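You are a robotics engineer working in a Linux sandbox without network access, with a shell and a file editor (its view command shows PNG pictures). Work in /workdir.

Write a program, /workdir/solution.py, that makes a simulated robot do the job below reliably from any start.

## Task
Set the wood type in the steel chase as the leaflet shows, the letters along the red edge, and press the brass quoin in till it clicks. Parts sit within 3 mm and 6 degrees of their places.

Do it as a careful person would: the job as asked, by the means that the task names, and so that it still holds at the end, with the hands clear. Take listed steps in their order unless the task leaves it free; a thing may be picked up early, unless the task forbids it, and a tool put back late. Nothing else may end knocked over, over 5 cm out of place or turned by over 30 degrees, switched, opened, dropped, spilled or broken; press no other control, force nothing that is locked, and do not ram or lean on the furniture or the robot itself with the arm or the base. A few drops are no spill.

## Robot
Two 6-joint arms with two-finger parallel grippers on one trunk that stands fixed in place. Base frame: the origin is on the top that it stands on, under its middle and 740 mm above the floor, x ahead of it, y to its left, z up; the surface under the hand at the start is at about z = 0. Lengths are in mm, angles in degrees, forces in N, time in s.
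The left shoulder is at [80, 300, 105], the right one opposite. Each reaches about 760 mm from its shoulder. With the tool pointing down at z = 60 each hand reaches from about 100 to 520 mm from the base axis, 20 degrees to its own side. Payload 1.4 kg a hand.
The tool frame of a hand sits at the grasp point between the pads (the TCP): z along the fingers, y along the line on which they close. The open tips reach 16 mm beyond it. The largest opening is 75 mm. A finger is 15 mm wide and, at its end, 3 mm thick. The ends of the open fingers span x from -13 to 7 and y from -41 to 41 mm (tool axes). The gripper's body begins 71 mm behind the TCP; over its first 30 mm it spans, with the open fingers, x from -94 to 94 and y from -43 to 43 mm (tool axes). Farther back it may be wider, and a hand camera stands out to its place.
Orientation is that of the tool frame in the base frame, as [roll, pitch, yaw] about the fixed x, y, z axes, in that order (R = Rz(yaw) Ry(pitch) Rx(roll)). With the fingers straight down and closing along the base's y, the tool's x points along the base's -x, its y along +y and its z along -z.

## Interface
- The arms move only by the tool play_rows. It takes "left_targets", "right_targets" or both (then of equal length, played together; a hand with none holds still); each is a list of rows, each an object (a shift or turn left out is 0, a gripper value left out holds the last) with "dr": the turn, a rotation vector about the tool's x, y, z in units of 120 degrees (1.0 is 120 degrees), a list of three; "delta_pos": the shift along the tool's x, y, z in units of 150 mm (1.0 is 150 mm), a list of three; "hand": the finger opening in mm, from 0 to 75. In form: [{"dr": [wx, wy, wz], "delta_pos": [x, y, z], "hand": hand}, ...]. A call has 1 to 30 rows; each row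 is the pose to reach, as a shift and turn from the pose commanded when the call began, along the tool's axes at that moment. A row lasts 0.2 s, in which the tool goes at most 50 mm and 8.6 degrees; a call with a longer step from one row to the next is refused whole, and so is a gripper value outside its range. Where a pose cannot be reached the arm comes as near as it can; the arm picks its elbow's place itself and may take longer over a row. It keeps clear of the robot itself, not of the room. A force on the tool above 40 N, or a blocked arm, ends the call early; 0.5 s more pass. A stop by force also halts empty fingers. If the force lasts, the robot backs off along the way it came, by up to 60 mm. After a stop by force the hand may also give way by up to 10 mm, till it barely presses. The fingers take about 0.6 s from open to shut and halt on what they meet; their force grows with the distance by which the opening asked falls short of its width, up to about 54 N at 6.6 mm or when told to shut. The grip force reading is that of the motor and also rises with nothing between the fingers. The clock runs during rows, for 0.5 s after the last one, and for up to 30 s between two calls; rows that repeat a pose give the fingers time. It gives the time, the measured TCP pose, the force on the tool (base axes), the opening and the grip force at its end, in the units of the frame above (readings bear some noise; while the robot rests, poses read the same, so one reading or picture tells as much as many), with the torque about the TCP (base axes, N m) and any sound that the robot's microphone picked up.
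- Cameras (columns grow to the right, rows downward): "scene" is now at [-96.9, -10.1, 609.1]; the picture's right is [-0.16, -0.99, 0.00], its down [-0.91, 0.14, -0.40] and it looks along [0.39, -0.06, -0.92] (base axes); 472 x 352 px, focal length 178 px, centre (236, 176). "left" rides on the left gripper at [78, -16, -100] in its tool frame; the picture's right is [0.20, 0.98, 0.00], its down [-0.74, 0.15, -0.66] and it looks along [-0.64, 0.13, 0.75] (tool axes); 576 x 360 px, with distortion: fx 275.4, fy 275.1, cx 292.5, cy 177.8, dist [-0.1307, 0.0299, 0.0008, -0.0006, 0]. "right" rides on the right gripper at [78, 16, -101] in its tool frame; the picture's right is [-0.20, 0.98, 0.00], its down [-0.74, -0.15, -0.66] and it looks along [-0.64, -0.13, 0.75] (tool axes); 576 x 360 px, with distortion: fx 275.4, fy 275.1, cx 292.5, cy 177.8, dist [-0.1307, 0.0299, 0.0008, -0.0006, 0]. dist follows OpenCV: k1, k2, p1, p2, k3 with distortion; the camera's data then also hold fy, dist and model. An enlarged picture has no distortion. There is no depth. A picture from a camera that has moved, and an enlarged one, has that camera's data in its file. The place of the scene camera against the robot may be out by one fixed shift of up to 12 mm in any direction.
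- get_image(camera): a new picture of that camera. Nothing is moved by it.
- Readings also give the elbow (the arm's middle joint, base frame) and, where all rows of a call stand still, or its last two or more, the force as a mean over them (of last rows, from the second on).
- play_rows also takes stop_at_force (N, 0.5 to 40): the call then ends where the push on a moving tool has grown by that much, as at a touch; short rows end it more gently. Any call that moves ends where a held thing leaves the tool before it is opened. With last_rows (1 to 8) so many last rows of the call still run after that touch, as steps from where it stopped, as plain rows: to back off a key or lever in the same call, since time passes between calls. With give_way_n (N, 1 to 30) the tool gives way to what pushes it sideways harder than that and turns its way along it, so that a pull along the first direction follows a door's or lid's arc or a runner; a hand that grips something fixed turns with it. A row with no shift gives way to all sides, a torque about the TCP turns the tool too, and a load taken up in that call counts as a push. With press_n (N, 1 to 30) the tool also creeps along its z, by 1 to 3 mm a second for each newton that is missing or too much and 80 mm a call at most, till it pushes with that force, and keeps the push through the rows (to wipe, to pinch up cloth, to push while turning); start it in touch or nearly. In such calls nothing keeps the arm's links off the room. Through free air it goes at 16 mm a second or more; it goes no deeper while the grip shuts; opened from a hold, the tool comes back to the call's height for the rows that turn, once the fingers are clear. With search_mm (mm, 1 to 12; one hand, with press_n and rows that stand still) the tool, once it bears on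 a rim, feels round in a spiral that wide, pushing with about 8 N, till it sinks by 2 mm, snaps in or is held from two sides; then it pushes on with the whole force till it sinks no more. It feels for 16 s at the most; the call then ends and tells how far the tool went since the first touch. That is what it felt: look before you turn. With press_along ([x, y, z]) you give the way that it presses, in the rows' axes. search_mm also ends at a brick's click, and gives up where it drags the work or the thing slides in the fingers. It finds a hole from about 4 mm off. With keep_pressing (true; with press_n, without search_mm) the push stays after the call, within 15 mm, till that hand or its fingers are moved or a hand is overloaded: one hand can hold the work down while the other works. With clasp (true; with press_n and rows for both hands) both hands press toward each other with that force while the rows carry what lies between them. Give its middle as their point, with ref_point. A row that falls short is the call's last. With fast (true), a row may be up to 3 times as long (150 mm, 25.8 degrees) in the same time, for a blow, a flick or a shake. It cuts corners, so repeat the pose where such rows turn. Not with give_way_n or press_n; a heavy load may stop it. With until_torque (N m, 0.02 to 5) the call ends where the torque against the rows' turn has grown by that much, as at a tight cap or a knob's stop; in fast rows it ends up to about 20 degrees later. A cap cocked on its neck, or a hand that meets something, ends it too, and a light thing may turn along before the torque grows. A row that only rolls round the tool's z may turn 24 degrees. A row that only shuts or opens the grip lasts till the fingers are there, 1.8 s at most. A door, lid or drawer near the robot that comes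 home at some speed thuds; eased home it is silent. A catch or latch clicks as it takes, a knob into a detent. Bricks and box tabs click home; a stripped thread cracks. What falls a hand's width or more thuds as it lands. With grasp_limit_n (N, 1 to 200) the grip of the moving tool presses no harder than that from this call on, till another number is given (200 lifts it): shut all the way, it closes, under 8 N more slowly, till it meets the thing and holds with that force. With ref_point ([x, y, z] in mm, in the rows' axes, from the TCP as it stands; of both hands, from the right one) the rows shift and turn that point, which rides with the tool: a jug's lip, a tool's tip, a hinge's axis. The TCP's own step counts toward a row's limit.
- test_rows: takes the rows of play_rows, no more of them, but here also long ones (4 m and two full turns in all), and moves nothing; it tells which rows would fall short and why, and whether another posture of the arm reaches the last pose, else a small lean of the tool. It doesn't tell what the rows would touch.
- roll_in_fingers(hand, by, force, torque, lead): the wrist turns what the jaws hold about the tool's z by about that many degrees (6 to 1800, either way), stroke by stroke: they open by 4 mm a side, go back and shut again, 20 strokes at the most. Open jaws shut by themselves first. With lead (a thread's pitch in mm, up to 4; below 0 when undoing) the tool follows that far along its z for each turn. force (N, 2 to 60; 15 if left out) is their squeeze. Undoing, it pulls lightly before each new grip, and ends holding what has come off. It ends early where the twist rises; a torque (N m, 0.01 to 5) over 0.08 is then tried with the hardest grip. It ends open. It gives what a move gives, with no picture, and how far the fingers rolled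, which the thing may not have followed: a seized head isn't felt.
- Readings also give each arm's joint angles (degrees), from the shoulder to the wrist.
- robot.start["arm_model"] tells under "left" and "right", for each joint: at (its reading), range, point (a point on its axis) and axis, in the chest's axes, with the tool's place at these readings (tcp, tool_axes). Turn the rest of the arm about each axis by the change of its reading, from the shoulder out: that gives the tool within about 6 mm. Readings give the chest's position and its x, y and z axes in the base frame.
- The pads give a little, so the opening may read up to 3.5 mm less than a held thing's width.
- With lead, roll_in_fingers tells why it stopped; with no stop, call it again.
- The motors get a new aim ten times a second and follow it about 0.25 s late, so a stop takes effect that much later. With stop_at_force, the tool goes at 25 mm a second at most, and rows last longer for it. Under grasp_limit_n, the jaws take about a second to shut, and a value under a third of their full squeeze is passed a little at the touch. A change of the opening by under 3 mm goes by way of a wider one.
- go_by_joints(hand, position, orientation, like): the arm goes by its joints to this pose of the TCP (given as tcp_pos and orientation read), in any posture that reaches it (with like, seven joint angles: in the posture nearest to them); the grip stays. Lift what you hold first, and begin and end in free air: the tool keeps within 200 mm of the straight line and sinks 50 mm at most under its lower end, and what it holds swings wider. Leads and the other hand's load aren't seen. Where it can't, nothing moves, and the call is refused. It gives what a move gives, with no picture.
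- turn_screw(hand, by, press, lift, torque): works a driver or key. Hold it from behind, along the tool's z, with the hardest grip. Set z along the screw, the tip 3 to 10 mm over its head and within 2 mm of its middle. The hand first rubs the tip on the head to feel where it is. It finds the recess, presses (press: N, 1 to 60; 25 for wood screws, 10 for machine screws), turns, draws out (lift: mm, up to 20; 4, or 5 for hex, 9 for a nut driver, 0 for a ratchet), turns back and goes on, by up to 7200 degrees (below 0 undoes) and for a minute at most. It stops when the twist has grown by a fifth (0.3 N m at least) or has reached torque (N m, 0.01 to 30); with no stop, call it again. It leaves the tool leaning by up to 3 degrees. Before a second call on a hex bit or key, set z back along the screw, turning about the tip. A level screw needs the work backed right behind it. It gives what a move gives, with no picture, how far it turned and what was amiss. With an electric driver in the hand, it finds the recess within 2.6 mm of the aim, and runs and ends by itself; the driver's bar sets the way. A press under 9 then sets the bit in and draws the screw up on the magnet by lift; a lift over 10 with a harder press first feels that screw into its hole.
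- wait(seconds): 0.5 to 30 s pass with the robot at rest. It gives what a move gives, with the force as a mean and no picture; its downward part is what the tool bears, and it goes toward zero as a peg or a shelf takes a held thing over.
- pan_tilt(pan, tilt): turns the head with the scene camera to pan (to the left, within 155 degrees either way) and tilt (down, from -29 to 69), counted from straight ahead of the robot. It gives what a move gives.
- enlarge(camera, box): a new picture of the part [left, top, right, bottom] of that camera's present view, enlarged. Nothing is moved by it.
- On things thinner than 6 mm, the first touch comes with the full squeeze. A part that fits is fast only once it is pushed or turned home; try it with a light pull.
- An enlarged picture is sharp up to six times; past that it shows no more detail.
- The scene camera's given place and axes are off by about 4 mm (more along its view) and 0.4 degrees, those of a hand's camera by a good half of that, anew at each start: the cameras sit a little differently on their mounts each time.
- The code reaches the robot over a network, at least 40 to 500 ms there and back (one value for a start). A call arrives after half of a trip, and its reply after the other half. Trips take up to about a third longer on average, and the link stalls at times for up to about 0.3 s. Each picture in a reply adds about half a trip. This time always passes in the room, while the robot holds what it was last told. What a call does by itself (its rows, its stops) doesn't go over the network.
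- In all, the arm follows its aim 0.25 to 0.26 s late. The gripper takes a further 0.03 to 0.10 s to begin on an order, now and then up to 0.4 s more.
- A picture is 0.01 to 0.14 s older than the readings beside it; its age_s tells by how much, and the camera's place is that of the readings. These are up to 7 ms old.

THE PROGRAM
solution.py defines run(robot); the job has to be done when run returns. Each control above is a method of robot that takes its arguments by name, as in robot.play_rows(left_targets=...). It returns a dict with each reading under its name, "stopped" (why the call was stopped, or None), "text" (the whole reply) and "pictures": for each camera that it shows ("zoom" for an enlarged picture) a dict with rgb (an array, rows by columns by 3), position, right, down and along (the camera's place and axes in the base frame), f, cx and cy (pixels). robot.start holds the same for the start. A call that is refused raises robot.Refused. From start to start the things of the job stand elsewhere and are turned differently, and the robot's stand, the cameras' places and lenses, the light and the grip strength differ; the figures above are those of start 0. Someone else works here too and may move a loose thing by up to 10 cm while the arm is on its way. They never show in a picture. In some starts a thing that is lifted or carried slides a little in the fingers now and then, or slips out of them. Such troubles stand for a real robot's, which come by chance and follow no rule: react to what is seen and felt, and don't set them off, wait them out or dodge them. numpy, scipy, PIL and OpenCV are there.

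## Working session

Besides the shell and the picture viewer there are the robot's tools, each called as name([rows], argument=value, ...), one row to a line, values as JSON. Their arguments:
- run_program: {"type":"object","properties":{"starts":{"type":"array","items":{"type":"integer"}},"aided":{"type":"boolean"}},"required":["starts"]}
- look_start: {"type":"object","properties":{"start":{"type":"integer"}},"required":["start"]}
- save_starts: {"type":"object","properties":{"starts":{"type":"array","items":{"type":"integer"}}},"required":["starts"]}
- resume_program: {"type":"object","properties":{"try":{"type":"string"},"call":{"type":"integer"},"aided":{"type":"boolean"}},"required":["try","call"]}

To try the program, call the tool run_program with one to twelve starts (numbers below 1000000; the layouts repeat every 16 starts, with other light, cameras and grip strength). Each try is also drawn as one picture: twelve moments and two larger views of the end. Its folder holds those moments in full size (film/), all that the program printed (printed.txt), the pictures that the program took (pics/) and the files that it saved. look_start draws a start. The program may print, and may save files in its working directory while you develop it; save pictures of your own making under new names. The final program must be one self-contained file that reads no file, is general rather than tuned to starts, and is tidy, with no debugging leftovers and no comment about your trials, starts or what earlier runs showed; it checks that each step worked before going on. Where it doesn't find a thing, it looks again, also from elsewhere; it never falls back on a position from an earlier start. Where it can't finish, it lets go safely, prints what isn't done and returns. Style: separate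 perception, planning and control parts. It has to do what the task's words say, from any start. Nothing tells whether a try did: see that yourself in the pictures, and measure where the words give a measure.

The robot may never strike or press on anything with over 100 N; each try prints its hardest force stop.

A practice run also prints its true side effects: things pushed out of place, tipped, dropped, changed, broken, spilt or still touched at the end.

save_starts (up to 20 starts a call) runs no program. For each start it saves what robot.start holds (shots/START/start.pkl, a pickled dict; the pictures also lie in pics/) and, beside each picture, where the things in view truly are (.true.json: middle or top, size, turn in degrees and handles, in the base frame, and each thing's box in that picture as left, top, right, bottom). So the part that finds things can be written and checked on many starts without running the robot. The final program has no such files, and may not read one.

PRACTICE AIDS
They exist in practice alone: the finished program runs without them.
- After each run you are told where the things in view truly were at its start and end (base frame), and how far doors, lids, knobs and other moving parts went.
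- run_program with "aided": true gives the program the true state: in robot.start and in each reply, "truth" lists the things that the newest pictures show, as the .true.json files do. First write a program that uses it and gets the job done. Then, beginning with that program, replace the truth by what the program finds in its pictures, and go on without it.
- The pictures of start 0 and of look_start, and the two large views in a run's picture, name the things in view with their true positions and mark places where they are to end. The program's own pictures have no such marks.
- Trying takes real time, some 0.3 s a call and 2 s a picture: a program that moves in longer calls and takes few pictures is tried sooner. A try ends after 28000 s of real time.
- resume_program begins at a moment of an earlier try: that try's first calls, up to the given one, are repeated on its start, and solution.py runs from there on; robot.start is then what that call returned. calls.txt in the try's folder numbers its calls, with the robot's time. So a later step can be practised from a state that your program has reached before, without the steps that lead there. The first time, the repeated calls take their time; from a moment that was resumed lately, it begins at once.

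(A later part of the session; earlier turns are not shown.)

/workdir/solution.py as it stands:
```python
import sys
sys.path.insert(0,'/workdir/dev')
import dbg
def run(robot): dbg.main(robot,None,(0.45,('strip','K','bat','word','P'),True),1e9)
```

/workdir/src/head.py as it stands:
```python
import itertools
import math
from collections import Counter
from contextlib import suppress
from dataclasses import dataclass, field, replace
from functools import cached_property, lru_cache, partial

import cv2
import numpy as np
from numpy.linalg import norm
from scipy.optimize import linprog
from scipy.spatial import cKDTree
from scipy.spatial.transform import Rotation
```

run_program(starts=[76,79,80,81])

```text
start 76: the program ran to its end; ended at 1850 s after 1331 calls; force stops 2, the hardest at 46 N; side effects: none; picture: runs/034_start76/film.png
truly, at the start (base frame, mm): letter y block middle [168.0, -460.0, 18.0], turned -31.0 degrees; letter k block middle [454.0, -112.0, 18.0], turned 20.0 degrees; letter o block middle [445.0, 24.0, 18.0], turned 118.0 degrees; letter o block middle [319.0, 83.0, 18.0], turned 143.0 degrees; letter p block middle [267.0, 133.0, 18.0], turned -137.0 degrees; letter s block middle [302.0, 17.0, 18.0], turned -146.0 degrees; bat block middle [118.0, -126.0, 12.0], turned 119.0 degrees; word block middle [178.0, 124.0, 18.0], turned -62.0 degrees; pumpkin block middle [405.0, -156.0, 18.0], turned 31.0 degrees; spacing strip middle [236.0, 283.0, 15.0], turned 153.0 degrees; spacing strip middle [297.0, -405.0, 15.0], turned -127.0 degrees; spring quoin middle [387.0, 106.0, 16.0], turned 83.0 degrees; type project board middle [315.0, -105.0, 3.0], turned -90.0 degrees; steel chase middle [265.0, -105.0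, 12.0], turned -90.0 degrees; type leaflet middle [596.0, -95.0, 133.0], turned -90.0 degrees
truly, at the end (base frame, mm): letter y block middle [310.0, -49.0, 21.0], turned -88.0 degrees; letter k block middle [311.0, -71.0, 21.0], turned -88.0 degrees; letter o block middle [312.0, -112.0, 21.0], turned -88.0 degrees; letter o block middle [311.0, -92.0, 21.0], turned -88.0 degrees; letter p block middle [313.0, -132.0, 21.0], turned -88.0 degrees; letter s block middle [314.0, -150.0, 21.0], turned -88.0 degrees; bat block middle [273.0, -57.0, 21.0], turned -88.0 degrees; word block middle [275.0, -101.0, 21.0], turned -88.0 degrees; pumpkin block middle [276.0, -144.0, 21.0], turned -88.0 degrees; spacing strip middle [256.0, -100.0, 18.0], turned 92.0 degrees; spacing strip middle [294.0, -99.0, 18.0], turned -88.0 degrees; spring quoin middle [244.0, -101.0, 19.0], turned -88.0 degrees; steel chase middle [281.0, -99.0, 12.0], turned -88.0 degrees; type project board middle [317.0, -104.0, 3.0], turned -90.0 degrees
Going on after this: the hand didn't get to the K.
Going on after this: the left arm was stopped: stopped in row 3 (left hand): the force on the tool passed its limit at 46 N (the readings are from after the stop); the commanded pose is now the measured one.
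Going on after this: the hand didn't get to the P.
Going on after this: the hand didn't get to the strip.
Going on after this: no hand can take hold of the strip.
Going on after this: the hand didn't get to the strip.
Going on after this: the hand didn't get to the strip.
Going on after this: the right arm was stopped: out of reach.
Going on after this: the left arm has no free way.
Going on after this: the left arm has no free way.
Going on after this: the left arm has no free way.
Going on after this: the left arm has no free way.
Going on after this: the bat doesn't go into its place.
Going on after this: the right arm was stopped: stopped in row 5 (right hand): the force on the tool passed its limit at 45 N (the readings are from after the stop); the commanded pose is now the measured one.
Going on after this: the quoin slipped out of the left hand.
Going on after this: the hand didn't get to the quoin.
The forme is set, and the quoin has clicked.
calls 1331 cpu 150 MB 569

start 79: the program ran to its end; ended at 1208 s after 958 calls; force stops 2, the hardest at 40 N; side effects: none; picture: runs/034_start79/film.png
truly, at the start (base frame, mm): letter y block middle [293.0, -303.0, 18.0], turned 64.0 degrees; letter k block middle [160.0, 166.0, 17.0], turned -41.0 degrees; letter o block middle [267.0, 106.0, 18.0], turned 4.0 degrees; letter o block middle [422.0, 91.0, 18.0], turned 81.0 degrees; letter p block middle [256.0, 380.0, 18.0], turned 132.0 degrees; letter s block middle [419.0, 33.0, 18.0], turned -45.0 degrees; bat block middle [131.0, 12.0, 12.0], turned -128.0 degrees; word block middle [169.0, 285.0, 18.0], turned 174.0 degrees; pumpkin block middle [125.0, -143.0, 12.0], turned -144.0 degrees; spacing strip middle [329.0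, 267.0, 15.0], turned 98.0 degrees; spacing strip middle [256.0, -167.0, 15.0], turned 71.0 degrees; spring quoin middle [400.0, 228.0, 16.0], turned -87.0 degrees; type project board middle [315.0, -5.0, 3.0], turned -90.0 degrees; type leaflet middle [592.0, 20.0, 133.0], turned -89.0 degrees; steel chase middle [265.0, -5.0, 12.0], turned -90.0 degrees
truly, at the end (base frame, mm): letter y block middle [297.0, 44.0, 21.0], turned -90.0 degrees; letter k block middle [297.0, 22.0, 21.0], turned -90.0 degrees; letter o block middle [297.0, 1.0, 21.0], turned -90.0 degrees; letter o block middle [297.0, -19.0, 21.0], turned 90.0 degrees; letter p block middle [297.0, -38.0, 21.0], turned -90.0 degrees; letter s block middle [297.0, -56.0, 21.0], turned -90.0 degrees; bat block middle [260.0, 37.0, 21.0], turned -90.0 degrees; word block middle [260.0, -8.0, 21.0], turned -90.0 degrees; pumpkin block middle [260.0, -50.0, 21.0], turned -90.0 degrees; spacing strip middle [240.0, -5.0, 18.0], turned -90.0 degrees; spacing strip middle [279.0, -4.0, 18.0], turned 90.0 degrees; spring quoin middle [229.0, -5.0, 19.0], turned -90.0 degrees; steel chase middle [266.0, -5.0, 12.0], turned -90.0 degrees; type project board middle [315.0, -5.0, 3.0], turned -90.0 degrees
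Going on after this: the K doesn't go into its place.
Going on after this: the right arm was stopped: stopped in row 1 (right hand): the force on the tool passed its limit at 40 N (the readings are from after the stop); the commanded pose is now the measured one.
Going on after this: the chase isn't where it was.
Going on after this: the hand didn't get to the S.
Going on after this: the hand didn't get to the S.
Going on after this: the left arm was stopped: out of reach.
Going on after this: the word slipped out of the left hand.
Going on after this: the strip doesn't go into its place.
Going on after this: the hand didn't get to the strip.
Going on after this: the left arm was stopped: stopped in row 3 (left hand): the force on the tool passed its limit at 40 N (the readings are from after the stop); the commanded pose is now the measured one.
Going on after this: the left arm has no free way.
Going on after this: the left arm has no free way.
Going on after this: the left arm has no free way.
Going on after this: the left arm has no free way.
Going on after this: the left arm has no free way.
The forme is set, and the quoin has clicked.
calls 958 cpu 79 MB 529

start 80: the program ran to its end; ended at 1483 s after 1344 calls; force stops 1, the hardest at 44 N; side effects: none; picture: runs/034_start80/film.png
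truly, at the start (base frame, mm): letter y block middle [425.0, -210.0, 18.0], turned 26.0 degrees; letter k block middle [179.0, 131.0, 18.0], turned 104.0 degrees; letter o block middle [151.0, -305.0, 12.0], turned 167.0 degrees; letter o block middle [112.0, -38.0, 12.0], turned -54.0 degrees; letter p block middle [158.0, -235.0, 16.0], turned 141.0 degrees; letter s block middle [429.0, -263.0, 18.0], turned -133.0 degrees; bat block middle [281.0, -292.0, 18.0], turned -113.0 degrees; word block middle [309.0, 249.0, 18.0], turned 72.0 degrees; pumpkin block middle [221.0, -211.0, 18.0], turned -4.0 degrees; spacing strip middle [420.0, 65.0, 15.0], turned 176.0 degrees; spacing strip middle [340.0, -438.0, 15.0], turned 130.0 degrees; spring quoin middle [168.0, 65.0, 16.0], turned 33.0 degrees; type project board middle [315.0, -105.0, 3.0], turned -90.0 degrees; steel chase middle [265.0, -105.0, 12.0], turned -90.0 degrees; type leaflet middle [590.0, -105.0, 133.0], turned -90.0 degrees
truly, at the end (base frame, mm): letter y block middle [296.0, -71.0, 21.0], turned -89.0 degrees; letter k block middle [387.0, -204.0, 18.0], turned -90.0 degrees; letter o block middle [367.0, -324.0, 18.0], turned -90.0 degrees; letter o block middle [387.0, -225.0, 18.0], turned -90.0 degrees; letter p block middle [296.0, -137.0, 21.0], turned -90.0 degrees; letter s block middle [296.0, -156.0, 21.0], turned -90.0 degrees; bat block middle [281.0, -292.0, 18.0], turned -113.0 degrees; word block middle [309.0, 249.0, 18.0], turned 72.0 degrees; pumpkin block middle [221.0, -211.0, 18.0], turned -4.0 degrees; spacing strip middle [420.0, 65.0, 15.0], turned 176.0 degrees; spacing strip middle [340.0, -438.0, 15.0], turned 130.0 degrees; spring quoin middle [168.0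, 65.0, 16.0], turned 33.0 degrees; steel chase middle [265.0, -105.0, 12.0], turned -90.0 degrees; type project board middle [315.0, -105.0, 3.0], turned -90.0 degrees; type leaflet middle [590.0, -105.0, 133.0], turned -90.0 degrees
Going on after this: the K slipped out of the right hand.
Going on after this: the right arm was stopped: out of reach.
Going on after this: the right arm was stopped: out of reach.
Going on after this: the left arm was stopped: stopped in row 4 (left hand): the force on the tool passed its limit at 44 N (the readings are from after the stop); the commanded pose is now the measured one.
Going on after this: the hand didn't get to the P.
Going on after this: the Y isn't to be seen.
Going on after this: the Y isn't to be seen.
Not done. Not set: Y, K, O, O, P, S, strip, bat, word, pumpkin, strip, quoin
calls 1344 cpu 296 MB 569

start 81: the program ran to its end; ended at 783 s after 689 calls; force stops 0; side effects: none; picture: runs/034_start81/film.png
truly, at the start (base frame, mm): letter y block middle [249.0, -539.0, 18.0], turned 99.0 degrees; letter k block middle [148.0, -66.0, 14.0], turned -154.0 degrees; letter o block middle [383.0, -344.0, 18.0], turned 9.0 degrees; letter o block middle [358.0, -141.0, 18.0], turned -159.0 degrees; letter p block middle [432.0, -221.0, 18.0], turned -84.0 degrees; letter s block middle [433.0, -163.0, 18.0], turned -175.0 degrees; bat block middle [171.0, -480.0, 18.0], turned -148.0 degrees; word block middle [196.0, 183.0, 18.0], turned -168.0 degrees; pumpkin block middle [332.0, -400.0, 18.0], turned -91.0 degrees; spacing strip middle [421.0, -24.0, 15.0], turned -54.0 degrees; spacing strip middle [409.0, -456.0, 15.0], turned 43.0 degrees; spring quoin middle [157.0, 65.0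, 14.0], turned -73.0 degrees; type project board middle [315.0, -205.0, 3.0], turned -90.0 degrees; type leaflet middle [592.0, -245.0, 133.0], turned -90.0 degrees; steel chase middle [265.0, -205.0, 12.0], turned -90.0 degrees
truly, at the end (base frame, mm): letter y block middle [296.0, -156.0, 21.0], turned -90.0 degrees; letter k block middle [296.0, -178.0, 21.0], turned -90.0 degrees; letter o block middle [296.0, -219.0, 21.0], turned 90.0 degrees; letter o block middle [296.0, -199.0, 21.0], turned -90.0 degrees; letter p block middle [296.0, -238.0, 21.0], turned -90.0 degrees; letter s block middle [296.0, -257.0, 21.0], turned -90.0 degrees; bat block middle [259.0, -162.0, 21.0], turned -90.0 degrees; word block middle [259.0, -207.0, 21.0], turned -90.0 degrees; pumpkin block middle [259.0, -249.0, 21.0], turned -90.0 degrees; spacing strip middle [278.0, -205.0, 18.0], turned -90.0 degrees; spacing strip middle [240.0, -204.0, 18.0], turned 90.0 degrees; spring quoin middle [228.0, -205.0, 19.0], turned -90.0 degrees; steel chase middle [265.0, -205.0, 12.0], turned -90.0 degrees; type project board middle [315.0, -205.0, 3.0], turned -90.0 degrees; type leaflet middle [592.0, -245.0, 133.0], turned -90.0 degrees
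Going on after this: the P slipped out of the right hand.
Going on after this: the P has turned in the fingers.
The forme is set, and the quoin has clicked.
calls 689 cpu 58 MB 565
```

```bash
cd /workdir; ls; ls runs | tail -12; wc -l src/*; for s in 76 79 80; do echo == $s; grep -n -E "DROP|STOP|TROUBLE" runs/034_start$s/trace.txt | cut -c1-220 | head -50; done
```

```text
cal2.pkl
dev
keep
pics
runs
shots
solution.py
src
start0
032_start65
032_start66
032_start68
032_start72
033_start74
033_start75
033_start76
033_start78
034_start76
034_start79
034_start80
034_start81
    13 src/head.py
   100 src/p0_geometry.py
   265 src/p1_things.py
   313 src/p2_view.py
   508 src/p3_things.py
   109 src/p4_scene.py
   115 src/p5_kinematics.py
   388 src/p6_plans.py
   237 src/p7_arm.py
   198 src/p8_eyes.py
   271 src/p9_hands.py
   230 src/pa_job.py
  2747 total
== 76
75:[224] TROUBLE the hand didn't get to the K 
169:[389] DROP P 15 8 
182:[411] STOP stopped in row 3 (left hand): the force on the tool passed its limit at 46 N (the readings are from after the stop); the commanded pose is now the measured one [] 30.9 [255. 296.  20.] 
184:[412] TROUBLE the left arm was stopped: stopped in row 3 (left hand): the force on the tool passed its limit at 46 N (the readings are from after the stop); the commanded pose is now the measured one 
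192:[431] TROUBLE the hand didn't get to the P 
308:[609] DROP strip 19 12 
347:[676] TROUBLE the hand didn't get to the strip 
357:[688] TROUBLE no hand can take hold of the strip 
365:[706] TROUBLE the hand didn't get to the strip 
401:[763] TROUBLE the hand didn't get to the strip 
402:[765] STOP None ['right hand out of reach, approached as far as the arm can: row 2 (row 2: joint 4 at its end (1 is at the shoulder); short by 11.0 mm and 6.0 degrees)'] 20.1 [263.  86. 112.] 
404:[766] TROUBLE the right arm was stopped: out of reach 
420:[787] TROUBLE the left arm has no free way 
421:[788] TROUBLE the left arm has no free way 
422:[789] TROUBLE the left arm has no free way 
423:[790] TROUBLE the left arm has no free way 
499:[934] DROP bat 21 14 
512:[945] TROUBLE the bat doesn't go into its place 
513:[947] STOP stopped in row 5 (right hand): the force on the tool passed its limit at 45 N (the readings are from after the stop); the commanded pose is now the measured one [] 29.0 [284. -29.  66.] 
515:[948] TROUBLE the right arm was stopped: stopped in row 5 (right hand): the force on the tool passed its limit at 45 N (the readings are from after the stop); the commanded pose is now the measured one 
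700:[1236] STOP stopped in row 12 (left hand): the held thing left the tool; the commanded pose is now the measured one [] 0.0 [299. 108.  72.] 
702:[1237] TROUBLE the quoin slipped out of the left hand 
725:[1284] TROUBLE the hand didn't get to the quoin 
== 79
61:[84] DROP K 11 4 
78:[117] TROUBLE the K doesn't go into its place 
83:[130] STOP stopped in row 1 (right hand): the force on the tool passed its limit at 40 N (the readings are from after the stop); the commanded pose is now the measured one [] 40.2 [404. -51.  40.] 
85:[131] TROUBLE the right arm was stopped: stopped in row 1 (right hand): the force on the tool passed its limit at 40 N (the readings are from after the stop); the commanded pose is now the measured one 
166:[244] DROP P 21 14 
169:[246] TROUBLE the chase isn't where it was 
229:[347] TROUBLE the hand didn't get to the S 
237:[363] TROUBLE the hand didn't get to the S 
321:[481] STOP None ["left hand out of reach, approached as far as the arm can: row 2 (row 2: the arm would meet the robot's body; short by 6.0 mm and 3.0 degrees)"] 41.9 [123. -10.  60.] 
323:[482] TROUBLE the left arm was stopped: out of reach 
357:[538] DROP word 23 16 
358:[539] TROUBLE the word slipped out of the left hand 
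481:[712] DROP strip 17 10 
494:[723] TROUBLE the strip doesn't go into its place 
519:[761] TROUBLE the hand didn't get to the strip 
525:[770] STOP stopped in row 3 (left hand): the force on the tool passed its limit at 40 N (the readings are from after the stop); the commanded pose is now the measured one [] 29.9 [296. 173.  70.] 
527:[771] TROUBLE the left arm was stopped: stopped in row 3 (left hand): the force on the tool passed its limit at 40 N (the readings are from after the stop); the commanded pose is now the measured one 
542:[794] TROUBLE the left arm has no free way 
545:[795] TROUBLE the left arm has no free way 
548:[796] TROUBLE the left arm has no free way 
581:[853] TROUBLE the left arm has no free way 
584:[854] TROUBLE the left arm has no free way 
== 80
74:[167] DROP K 18 11 
75:[168] TROUBLE the K slipped out of the right hand 
146:[289] STOP None ['right hand out of reach, approached as far as the arm can: row 9 (row 9: the arm would meet the other arm; short by 3.0 mm and 0.0 degrees)'] 75.1 [146. 199. 125.] 
148:[290] TROUBLE the right arm was stopped: out of reach 
279:[398] STOP None ['right hand out of reach, approached as far as the arm can: row 9 (row 9: the arm would meet the other arm; short by 5.0 mm and 0.0 degrees)'] 75.2 [147. 199. 125.] 
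281:[399] TROUBLE the right arm was stopped: out of reach 
477:[667] DROP P 14 7 
481:[672] STOP stopped in row 4 (left hand): the force on the tool passed its limit at 44 N (the readings are from after the stop); the commanded pose is now the measured one [] 17.2 [308.  17.  45.] 
483:[673] TROUBLE the left arm was stopped: stopped in row 4 (left hand): the force on the tool passed its limit at 44 N (the readings are from after the stop); the commanded pose is now the measured one 
494:[705] TROUBLE the hand didn't get to the P 
679:[1013] TROUBLE the Y isn't to be seen 
748:[1164] TROUBLE the Y isn't to be seen 
```

```bash
cd /workdir; cat dev/stub.sh; cat dev/build.py; ls dev
```

```text
#!/bin/bash
# dev/stub.sh [checkpoint]
cd /workdir; python3 dev/build.py
CK=None; [ -n "$1" ] && CK="'/workdir/$1'"
printf "import sys\nsys.path.insert(0,'/workdir/dev')\nimport dbg\ndef run(robot): dbg.main(robot,$CK,${2:-None},${3:-1e9})\n" > solution.py
import glob,sys,re
def source():
    return '\n\n\n'.join(open(f).read().strip('\n') for f in ['/workdir/src/head.py']+sorted(glob.glob('/workdir/src/p*.py')))+'\n'
if __name__=='__main__':
    s=source(); open('/workdir/dev/S.py','w').write(s+'\ndef trace(*a,**k): pass\nKINDS=list(dict.fromkeys(PARTS))\n')
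    if len(sys.argv)>1: open('/workdir/solution.py','w').write(re.sub(r'(?m)^ *trace\(.*\n','',s))
S.py
__pycache__
build.py
cal.pkl
cal2.pkl
ck.py
dbg.py
dev_montage.py
dump.py
ed.py
exp_click.py
exp_self.py
exp_survey.py
g0.py
glyph.pkl
glyph.py
glyphs.txt
kin.py
m.py
maps.pkl
meas.pkl
meas.py
mkglyph.py
mm.py
mont.py
pk.py
plot.py
stub.sh
t1.py
t10.py
t11.py
t12.py
t13.py
t14.py
t15.py
t16.py
t17.py
t18.py
t19.py
t2.py
t20.py
t21.py
t22.py
t23.py
t24.py
t25.py
t26.py
t27.py
t28.py
t29.py
t3.py
t30.py
t31.py
t32.py
t33.py
t34.py
t35.py
t36.py
t37.py
t38.py
t39.py
t4.py
t40.py
t5.py
t6.py
t7.py
t8.py
t9.py
truth.py
xl.py
```

```bash
cd /workdir; cat src/p7_arm.py src/p9_hands.py
```

```text
# ======================================================================================
# Control: one arm
# ======================================================================================

DEAD_BAND = np.array([0.28, 0.6, 0.6, 0.35, 0.33, 0.48])   # degrees that each joint trails by, at first
HEAVY = np.array([0, 1, 1, 0, 0, 0], bool)      # joints that stick, and then move by a jerk


def take_picture(robot, camera, box=None):
    if box is None:
        return View(robot.get_image(camera=camera)["pictures"][camera])
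    return View(robot.enlarge(camera=camera, box=[int(edge) for edge in box])["pictures"]["zoom"])


class ArmModel:
    """Learns from located pictures where the tool truly is at given joint readings."""

    PRIOR = [1] * 3 + [2.5] * 3 + [0.1, 0.2, 0.6, 0.6] + [13] * 3 + [0.7] * 2 + [0.5] * 3 + [0.3] * 3 + [0.12] * 6
    SAG, PLAY = [0, 0, 1.2, 1.2], [-0.1, 0, 0, 0, -0.05, -0.1]
    NOISE = np.array([0.6, 0.6, 0.4, 0.12, 0.12, 0.15])

    def __init__(self, kinematics):
        self.kinematics = kinematics
        self.weights = np.r_[np.zeros(6), self.SAG, np.zeros(11), self.PLAY]
        self.doubt = np.diag(np.square(self.PRIOR))
        self.last_fix = None

    def _causes(self, angles, senses):
        """What offsets, sag, the base's seat, the camera's seat and play do to the tool."""
        tool, points, axes = self.kinematics.chain(angles)
        tcp = tool[:3, 3]
        joints = np.vstack([np.radians(np.cross(axes, tcp - points)).T, axes.T])
        wrist = points[5] + axes[5] * ((points[4] - points[5]) @ axes[5])
        masses = ((1.2, points[1:3].mean(0), 1), (1.0, points[2:4].mean(0), 2), (0.4, points[3], 2),
                  (0.7, wrist, 3), (0.7, wrist + 75 * tool[:3, 2], 5))
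        torques = [sum(-9.81e-3 * mass * np.cross(at - points[j], EZ) @ axes[j]
                       for mass, at, link in masses if link >= j) for j in range(1, 5)]
        base_tilt = np.vstack([np.radians(np.cross([EX, EY], tcp - points[0])).T, np.eye(3, 2)])
        return np.hstack([joints, joints[:, 1:5] * torques, np.eye(6, 3), base_tilt,
                          np.kron(np.eye(2), tool[:3, :3]), joints * senses])

    def error(self, angles, senses):
        """The step from the pose that is read to the true one."""
        step = self._causes(angles, senses) @ self.weights
        if self.last_fix:
            there, left_over = self.last_fix
            step = step + left_over * math.exp(-(norm(angles - there) / 30) ** 2)
        return step

    def error_doubt(self, angles, senses):
        causes = self._causes(angles, senses)
        return causes @ self.doubt @ causes.T + np.diag(self.NOISE ** 2)

    def learn(self, angles, senses, step, anchored):
        """Takes in a measured error; its x and y count only where the grid cell is beyond doubt."""
        used = slice(0 if anchored else 2, 6)
        causes = self._causes(angles, senses)
        gain = self.doubt @ causes[used].T @ np.linalg.inv(self.error_doubt(angles, senses)[used, used])
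        self.weights = self.weights + gain @ (step - causes @ self.weights)[used]
        self.doubt = self.doubt - gain @ causes[used] @ self.doubt
        self.last_fix = angles, step - causes @ self.weights


class Arm:
    """Moves one hand to true poses, leading each joint by what its friction holds back."""

    def __init__(self, robot, side):
        start = robot.start
        self.robot, self.side, self.outward = robot, side, 1 if side == "left" else -1
        chest = pose_of(start["chest position"], np.array(start["chest axes"]).T)
        self.kinematics = Kinematics(start["arm_model"][side], chest)
        self.model = ArmModel(self.kinematics)
        self.bias, self.band = np.zeros(6), DEAD_BAND
        self.senses = np.zeros(6)
        self.heard = []         # the sounds during this arm's moves
        self._take(start)
        self.given_mount = inverse(self.reading) @ View(start["pictures"][side]).pose
        self.mount = self.given_mount
        self.held = None        # the part in the hand, with its pose in the tool's frame
        self.command = self.reading         # the pose that the robot was last told
        self.is_synced = False              # whether that is known exactly
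        self.aim = self.goal = self.angles  # that pose's joint angles, and those it is meant to bring about

    def _take(self, reply):
        rotation = Rotation.from_euler("xyz", reply[self.side + "_orientation"], degrees=True)
        self.reading = pose_of(reply[self.side + "_tcp_pos"], rotation.as_matrix())
        self.opening = reply[self.side + "_opening"]
        self.force = np.array(reply[self.side + "_ft_force"])
        self.heard.append(reply.get("heard") or "")
        self.reply = reply

    def _angles_of(self, reading):
        angles = self.kinematics.solve(reading)
        if angles is None:
            raise Trouble(f"a pose is out of the {self.side} arm's reach")
        return angles

    @property
    def angles(self):
        return self._angles_of(self.reading)

    @property
    def pose(self):
        """Where the tool truly is, as well as is known."""
        return nudged(self.reading, self.model.error(self.angles, self.senses))

    def pose_at(self, angles):
        return nudged(self.kinematics.forward(angles), self.model.error(angles, self.senses))

    def solve(self, target, rounds=1):
        """The joint readings at which the tool truly is at the target; None out of reach."""
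        angles = self.kinematics.solve(target)
        for _ in range(rounds):
            if angles is not None:
                angles = self.kinematics.solve(nudged(target, -self.model.error(angles, self.senses)))
        return angles

    def angles_for(self, target):
        angles = self.solve(target, 3)
        if angles is None:
            raise Trouble(f"a pose is out of the {self.side} arm's reach")
        return angles

    def sync(self):
        """Makes the robot's commanded pose known again, by sending it to where it is."""
        orientation = Rotation.from_matrix(self.reading[:3, :3]).as_euler("xyz", degrees=True)
        self.command = self.reading
        self.aim = self.goal = self.angles
        self.is_synced = False
        with suppress(self.robot.Refused):
            self._take(self.robot.go_by_joints(hand=self.side, position=self.command[:3, 3].tolist(),
                                               orientation=orientation.tolist()))
            self.is_synced = True
        trace('sync', self.is_synced)

    def _rows(self, commands, opening):
        rows, turned = [], np.zeros(3)
        for command in commands:
            local = inverse(self.command) @ command
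            short_way = turn_vector(local[:3, :3])
            turned = min(short_way, short_way - 360 * unit(short_way), key=lambda way, last=turned: norm(way - last))
            rows.append({"delta_pos": (local[:3, 3] / 150).tolist(), "dr": (turned / 120).tolist()})
            if opening is not None:
                rows[-1]["hand"] = float(opening)
        return {self.side + "_targets": rows}

    def can_follow(self, path):
        """Whether the robot can go through these joint angles without meeting itself."""
        commands = [self.kinematics.forward(angles + self.bias) for angles in path[::-1][::len(path) // 30 + 1][::-1]]
        try:
            return "short" not in self.robot.test_rows(**self._rows(commands, None))["text"]
        except self.robot.Refused:
            return False

    def play(self, commands, opening=None):
        """Plays commanded poses, and checks that nothing stopped them and that the part is still held."""
        commands = [pose for start, end in zip([self.command, *commands], commands) for pose in line(start, end, 46, 8)]
        for first in range(0, len(commands), 30):
            batch = commands[first:first + 30]
            try:
                self._take(self.robot.play_rows(**self._rows(batch, opening)))
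            except self.robot.Refused as refusal:
                raise Trouble(f"a move was refused: {refusal}") from refusal
            self.command, stopped = batch[-1], self.reply["stopped"]
            if stopped or "short" in self.reply["text"]:
                trace('STOP', self.reply['stopped'], [l for l in self.reply['text'].split('\n') if 'short' in l], self.opening, self.reading[:3, 3].round())
                self.sync()
            if self.held and self.opening < np.ptp(self.held.corners[:, 1]) / 2:
                name, self.held = self.held.kind.name, None
                raise Trouble(f"the {name} slipped out of the {self.side} hand")
            if self.command is not batch[-1]:
                raise Trouble(f"the {self.side} arm was stopped: {stopped or 'out of reach'}")

    def run_joints(self, path, free=True, opening=None):
        """Goes through joint angles; free of contact, it learns from what each joint falls short."""
        start = previous = self.angles if free else self.goal
        commands = []
        for angles in path:
            self.senses = np.clip(self.senses + (angles - previous) / 0.035, -1, 1)
            self.aim = np.where(angles == previous, self.aim, angles + self.bias + self.senses * self.band)
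            commands.append(self.kinematics.forward(self.aim))
            previous = angles
        self.goal = path[-1]
        self.play(commands + commands[-1:], opening)
        if free:
            telling = (self.goal != start) & (~HEAVY | (np.abs(self.angles - start) > 0.3))
            short = np.clip(self.goal - self.angles, -0.25, 0.25) * telling
            self.bias = np.clip(self.bias + 0.55 * short, -DEAD_BAND, DEAD_BAND)
            self.band = np.clip(self.band + 0.15 * short * self.senses, 0.5 * DEAD_BAND, 1.6 * DEAD_BAND)

    def glide(self, *targets, pace=12, free=True, opening=None):
        """Goes in straight lines through true poses, at pace mm a row. Where the way isn't free, they
        may lie beyond what the tool meets; it then pushes like a spring."""
        stops = [self.kinematics.forward(angles)
                 for angles in (self.angles if free else self.goal, *map(self.angles_for, targets))]
        self.run_joints([self._angles_of(pose) for start, end in zip(stops, stops[1:])
                         for pose in line(start, end, pace, min(pace / 2, 6))], free, opening)

    def _trim(self, step):
        """Makes a small step with the light joints alone."""
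        weights, change = np.array([3, 3, 1, 2, 2, 4]), np.zeros(6)
        slope = self.kinematics.jacobian(self.angles)[:, ~HEAVY]
        change[~HEAVY] = np.linalg.lstsq(slope * weights[:, None], step * weights, rcond=None)[0]
        self.run_joints([self.angles + change * (np.abs(change) > 0.04)])

    def settle(self, target, tolerance=0.8, pace=12):
        """Goes to a true pose and trims what is left; gives the distance that remains."""
        self.glide(target, pace=pace)
        for _ in range(4):
            step = step_between(self.pose, target)
            if norm(step[:2]) > 2.5 + tolerance or abs(step[2]) > 1 + tolerance:
                self.glide(target, pace=pace)
            elif norm(step[:2]) > tolerance or norm(step[3:]) > 0.4 + tolerance:
                self._trim(step)
            else:
                break
        trace('   settle', _, step_between(target, self.pose).round(1))
        return gap_between(self.pose, target)[0]

    def relax(self):
        """Stops pushing."""
        self.goal, self.aim = self.angles, self.angles + self.bias
        self.play([self.kinematics.forward(self.aim)])

    def grip(self, opening):
        self.play([self.command], opening)

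    def view(self):
        """A picture by this hand's camera, posed where the camera is thought to be."""
        view = take_picture(self.robot, self.side)
        self.reading = view.pose @ inverse(self.given_mount)
        view.pose = self.pose @ self.mount
        return view

    def fix(self, camera, anchored):
        """Takes in where the camera truly was for its last picture."""
        self.model.learn(self.angles, self.senses, step_between(self.reading, camera @ inverse(self.mount)), anchored)
# ======================================================================================
# Control: taking, setting, pushing and pressing parts
# ======================================================================================


class Hands:
    """The two arms, of which one works while the other is folded away."""

    SIDE_GAPS = (3.5, 6.5, 3.5, 6.5, 6)         # in each row, between a part that comes down and its left neighbour
    ROW_GAPS = (2.5, 10.5, 9.5, 8.3, 0.5)       # and the row before; a finger has to fit in there

    def __init__(self, arms, eyes):
        self.arms, self.eyes = arms, eyes
        self.parks = {arm: arm.angles for arm in arms}
        self.active = None
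        self.calibrated = set()
        self.trails = {arm: [] for arm in arms}     # the ways that each has gone since it was parked

    @property
    def scene(self):
        return self.eyes.scene

    @property
    def clicked(self):
        """Whether a click was heard since the last part was brought to the chase."""
        return any("snap" in sound or "click" in sound for arm in self.arms for sound in arm.heard)

    def space(self, without=None):
        return Space(self.scene, {arm: arm.angles for arm in self.arms}, without)

    def _free_way(self, arm, target, opening):
        carried = apply(arm.held.pose, arm.held.kind.edges.points[::3]) if arm.held else None
        routes = self.space().routes(arm, target, arm.opening if opening is None else opening, carried)
        return next(filter(arm.can_follow, routes), None)

    def _travel(self, arm, target, opening=None, may_retrace=False):
        """Goes to a pose by a free way; to find one, it may have to go back the way it came."""
        trail = self.trails[arm]
        while (path := self._free_way(arm, target, opening)) is None:
            if not (may_retrace and trail):
                raise Trouble(f"the {arm.side} arm has no free way")
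            arm.run_joints(trail.pop()[::-1])
        trail.append([arm.angles, *path])
        arm.run_joints(path, opening=opening)
        if not arm.is_synced:
            arm.sync()

    def park(self, arms):
        for arm in sorted(arms, key=lambda arm: arm is not self.active):
            if np.abs(arm.angles - self.parks[arm]).max() < 4:
                continue
            if self.scene:
                self._travel(arm, arm.pose_at(self.parks[arm]), may_retrace=not arm.held)
                self.trails[arm].clear()
            else:
                arm.run_joints(arm.kinematics.sweep(arm.angles, self.parks[arm]))

    def go(self, arm, target, opening=None):
        """Takes a free way to a pose, after the other arm has made room."""
        self.take_turn(arm)
        self._travel(arm, target, opening)

    def take_turn(self, arm):
        """Has the other arm make room, and calibrates this one before its first work."""
        self.park([other for other in self.arms if other is not arm])
        self.active = arm
        if arm not in self.calibrated:
            self._calibrate(arm)

    def _calibrate(self, arm):
        """Measures over the bare mat how the camera sits on the hand, and where the hand truly is."""
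        self.calibrated.add(arm)
        for spot in clear_spots(self.scene, arm):
            way = unit((spot - arm.kinematics.points[0]) * [1, 1, 0])
            tool = pose_of(spot - 40 * way + 85 * EZ, upright(180 + angle_about(EZ, EX, way)))
            if self.space().pose_cost(arm, tool, 75) < math.inf:
                self._travel(arm, tool, 75)
                if self.eyes.find_fingers(arm):
                    break
        self.eyes.look(arm)

    def scan(self, spot):
        """Has a hand's camera look over the table about a spot."""
        spot = np.r_[spot[:2], MAT_TOP]
        for arm, tool in viewpoints(self.space(), self.arms, spot)[:1]:
            self.go(arm, tool, 75)
            self.eyes.scan(arm, spot)

    def rise(self, arm):
        """Lifts the hand, with what it holds, clear of the things on the table."""
        points = np.vstack([hand_points(round(arm.opening))] + ([arm.held.corners] if arm.held else []))
        rise = CARRY - apply(arm.pose, points)[:, 2].min()
        if rise > 2:
            arm.glide(shifted(arm.pose, rise * EZ), pace=16)

    def pick(self, part, grasp):
        """Takes a part, unless it turns out to lie otherwise than the grasp was planned for."""
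        arm = grasp.arm
        self.go(arm, hover_over(grasp.tool_at(part.pose)), grasp.first_opening)
        seen = self.eyes.inspect(arm, part)
        if not seen or seen.kind is not part.kind or np.greater(gap_between(part.pose, seen.pose), (8, 10)).any():
            return
        tool = grasp.tool_at(seen.pose)
        if self.space(seen).pose_cost(arm, tool, grasp.first_opening) == math.inf:
            return
        if not arm.can_follow([arm.angles_for(tool)]):
            raise Trouble(f"the {arm.side} arm can't reach the {part.kind.name}")
        arm.settle(backed(tool, 16), 1.5)
        if arm.settle(tool, pace=6) > 3.5:
            raise Trouble(f"the hand didn't get to the {part.kind.name}")
        x, _, z, _, swing, _ = step_between(np.eye(4), inverse(tool) @ arm.pose)
        arm.grip(0)
        trace('gripped', arm.opening, grasp.width, arm.reply[arm.side + '_gripper_force'])
        if not -3.5 < arm.opening - grasp.width < 1.5:
            arm.grip(grasp.first_opening)
            raise Trouble(f"the fingers didn't close on the {part.kind.name}")
        arm.held = replace(seen, pose=inverse(grasp.pose @ pose_of([x, 0, z], turn(EY * swing))))
        self.scene.loose.remove(seen)
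        self.rise(arm)

    def let_go(self, arm, opening):
        arm.relax()
        part, arm.held = replace(arm.held, pose=arm.pose @ arm.held.pose), None
        self.scene.loose.append(part)
        arm.grip(max(opening, arm.opening + 6))
        return part

    def put_down(self, arm, rest, opening):
        """Leaves the held part on the mat, to be taken again."""
        def tool_at_rest():
            pose = put_down_pose(arm.held.kind, rest, inverse(arm.held.pose), self.scene.ground)
            if pose is None:
                raise Trouble(f"the {arm.held.kind.name} has turned in the fingers")
            return pose @ inverse(arm.held.pose)

        self.go(arm, shifted(tool_at_rest(), EZ * (CARRY - MAT_TOP)))
        whole = self.eyes.look(arm)
        self.eyes.measure_held(arm, whole)
        self.eyes.review(whole, rest[:3, 3])
        tool, space = tool_at_rest(), self.space()
        if space.pose_cost(arm, tool, opening) == math.inf or not space.has_room(arm.held.kind, rest):
            raise Trouble(f"the place for the {arm.held.kind.name} isn't free")
        arm.settle(shifted(tool, EZ * 5))
        arm.glide(shifted(tool, -EZ * 2), pace=3, free=False)
        part = self.let_go(arm, opening)
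        x, y, _ = part.middle - apply(rest, part.kind.middle)
        part.pose = shifted(rest, [x, y, 0])
        arm.glide(backed(tool, 14), hover_over(tool), pace=16)

    def drop_gently(self, arm):
        """Lowers the held part onto what lies under it, and lets go."""
        points = apply(arm.pose, np.vstack([hand_points(round(arm.opening)), arm.held.kind.edges.at(arm.held.pose).points]))
        arm.glide(shifted(arm.pose, -EZ * (points[:, 2] - self.space().heights(points)).min()), pace=5, free=False)
        self.let_go(arm, min(arm.opening + 10, 75))
        self.rise(arm)

    def set_part(self, arm, slot):
        """Stands the held part in the chase, against its left neighbour."""
        kind, scene = slot.kind, self.scene
        if kind.reversible and arm.held.pose[0, 0] * arm.outward > 0:
            arm.held.pose = arm.held.pose @ HALF_TURN
        side, gap = self.SIDE_GAPS[slot.row], self.ROW_GAPS[slot.row]
        if kind.is_block and slot.pose[0, 3] - kind.width / 2 > 1 - OPENING[0] / 2:
            side += max(SLOTS[len(scene.placed) - 1].offset(scene.placed[-1], scene.chase)[0], 0)

        def at(right, near, up, tilt=0.0):
            pivot = pose_of(-EX * kind.width / 2)
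            pose = slot.pose @ pose_of([right, -near, up]) @ pivot @ pose_of(rotation=turn(-EY * tilt)) @ inverse(pivot)
            return scene.chase.pose @ pose @ inverse(arm.held.pose)

        def height():
            return slot.offset(replace(arm.held, pose=arm.pose @ arm.held.pose), scene.chase)[2]

        for each in self.arms:
            each.heard = []
        for attempt in range(3):
            self.go(arm, at(side, gap, CARRY - MAT_TOP))
            self.eyes.measure_held(arm, self.eyes.see_chase(arm))
            if arm.held.score < 0.4 or not can_set(arm, kind, inverse(arm.held.pose)):
                raise Trouble(f"the {kind.name} has shifted in the fingers")
            if gap_between(arm.pose, at(side, gap, CARRY - MAT_TOP))[0] > 15:
                continue
            level, tilt = (12 if slot.ends_row else 4.5, 0) if kind.is_block else (3, 5)
            arm.settle(at(side + attempt, gap, 27, tilt))
            arm.settle(at(side + attempt, gap, level, tilt), pace=5)
            if height() < level + tilt + 4:
                arm.glide(at(-3, gap, level, tilt), at(-2.5, gap, level), at(-1.5, gap, -4), pace=2, free=False)
                for right, up in ((-2.5, -9), (0, -14)):
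                    if height() > (7 if kind is QUOIN else 1.5):
                        trace('deeper', round(height(), 1), arm.force)
                        arm.glide(at(right, gap, up), pace=2, free=False)
                trace('down', slot.offset(replace(arm.held, pose=arm.pose @ arm.held.pose), scene.chase).round(1), arm.force)
                if height() < (9 if kind is QUOIN else 3.5):
                    break
            arm.relax()
            self.rise(arm)
        else:
            raise Trouble(f"the {kind.name} doesn't go into its place")
        if not slot.row:
            arm.glide(at(-1.5, gap, -1), at(-1.5, -2, -1), pace=2, free=False)
            trace('to edge', slot.offset(replace(arm.held, pose=arm.pose @ arm.held.pose), scene.chase).round(1), arm.force)
        part = self.let_go(arm, kind.depth + 7)
        arm.glide(shifted(arm.pose, EZ * 40), pace=20)
        self.eyes.check(arm, part, slot)

    def look_into(self, arm, slot):
        """Looks whether a part that went missing stands in its slot."""
        part = Thing(slot.kind, self.scene.chase.pose @ slot.pose)
        self.go(arm, shifted(part.pose @ setting_grasps(arm, slot.kind)[0].pose, EZ * 45), 75)
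        self.scene.loose.append(part)
        self.eyes.check(arm, part, slot)

    def push_home(self, arm, part, slot):
        """Slides a part toward the red edge with the near one of the open fingers; the far one is raised."""
        facing, depth = -arm.outward, part.kind.depth
        rotation = turn(EX * 18) @ tool_axes(-EY * facing, -EZ)
        x, y = slot.pose[:2, 3] + slot.offset(part, self.scene.chase)[:2] - [0, depth / 2]
        home = slot.pose[1, 3] - depth / 2

        def at(along, up):
            return self.scene.chase.pose @ pose_of([x, along, up] - rotation @ [0, facing * 37.5, TIP], rotation)

        self.go(arm, at(y - 3, 38), 75)
        self.eyes.look(arm)
        arm.settle(at(y - 3, 29))
        arm.settle(at(y - 3, WALL + 3), pace=5)
        arm.glide(at(min(y + 0.5, home), 7.5), at(home + 2.5, 7.5), pace=2, free=False)
        trace('pushed', step_between(at(home, 7.5), arm.pose).round(1), arm.force)
        arm.glide(at(home - 3, 8), at(home - 3, 28), at(home - 3, 52), pace=6, free=False)
        part.pose = self.scene.chase.pose @ slot.pose
        self.eyes.check(arm, part, slot)

    def push_off_bar(self, arm, part, slot):
        """Pushes the end of a strip that rides on a bar inward with the shut fingers, till it drops."""
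        overhang = slot.overhang(part, self.scene.chase)
        y = slot.pose[1, 3] + slot.offset(part, self.scene.chase)[1]

        def at(beyond, up):
            x = math.copysign(OPENING[0] / 2 + beyond, overhang)
            return self.scene.chase.pose @ pose_of([x, y, WALL + up + TIP], tool_axes(-EX, -EZ))

        start = abs(overhang) + 16
        self.go(arm, at(start, 32), 0)
        self.eyes.look(arm)
        arm.settle(at(start, 3), pace=6)
        arm.glide(at(3, 3), pace=2, free=False)
        trace('nudged', step_between(at(6, 3), arm.pose).round(1), arm.force)
        arm.glide(at(12, 4), at(12, 40), pace=6, free=False)
        part.pose = self.scene.chase.pose @ shifted(slot.pose, EY * (y - slot.pose[1, 3]))

    def check_row(self):
        """Looks at the last row from the robot's side."""
        views = side_views(Space(self.scene, self.parks), self.arms, self.scene.chase, SLOTS[len(self.scene.placed) - 1])
        _, arm, tool = min(views, key=lambda view: view[0] - 2 * (view[1] is self.active))
        self.go(arm, tool, 75)
        self.eyes.check_row(arm)

    def press(self, arm, part, slot):
        """Presses on the quoin with the shut fingers, harder and harder till it clicks."""
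        def at(up):
            return self.scene.chase.pose @ slot.pose @ pose_of(EZ * (QUOIN.height + up + TIP), tool_axes(EY * arm.outward, -EZ))

        self.go(arm, at(35), 0)
        arm.settle(at(slot.offset(part, self.scene.chase)[2] + 6))
        for depth in range(0, 49, 8):
            arm.glide(at(-depth), pace=3, free=False)
            trace('press', depth, step_between(at(0), arm.pose).round(1), arm.force)
            if self.clicked or arm.force[2] > 25:
                break
        arm.glide(at(10), at(45), pace=6, free=False)
        part.pose = self.scene.chase.pose @ slot.pose
```

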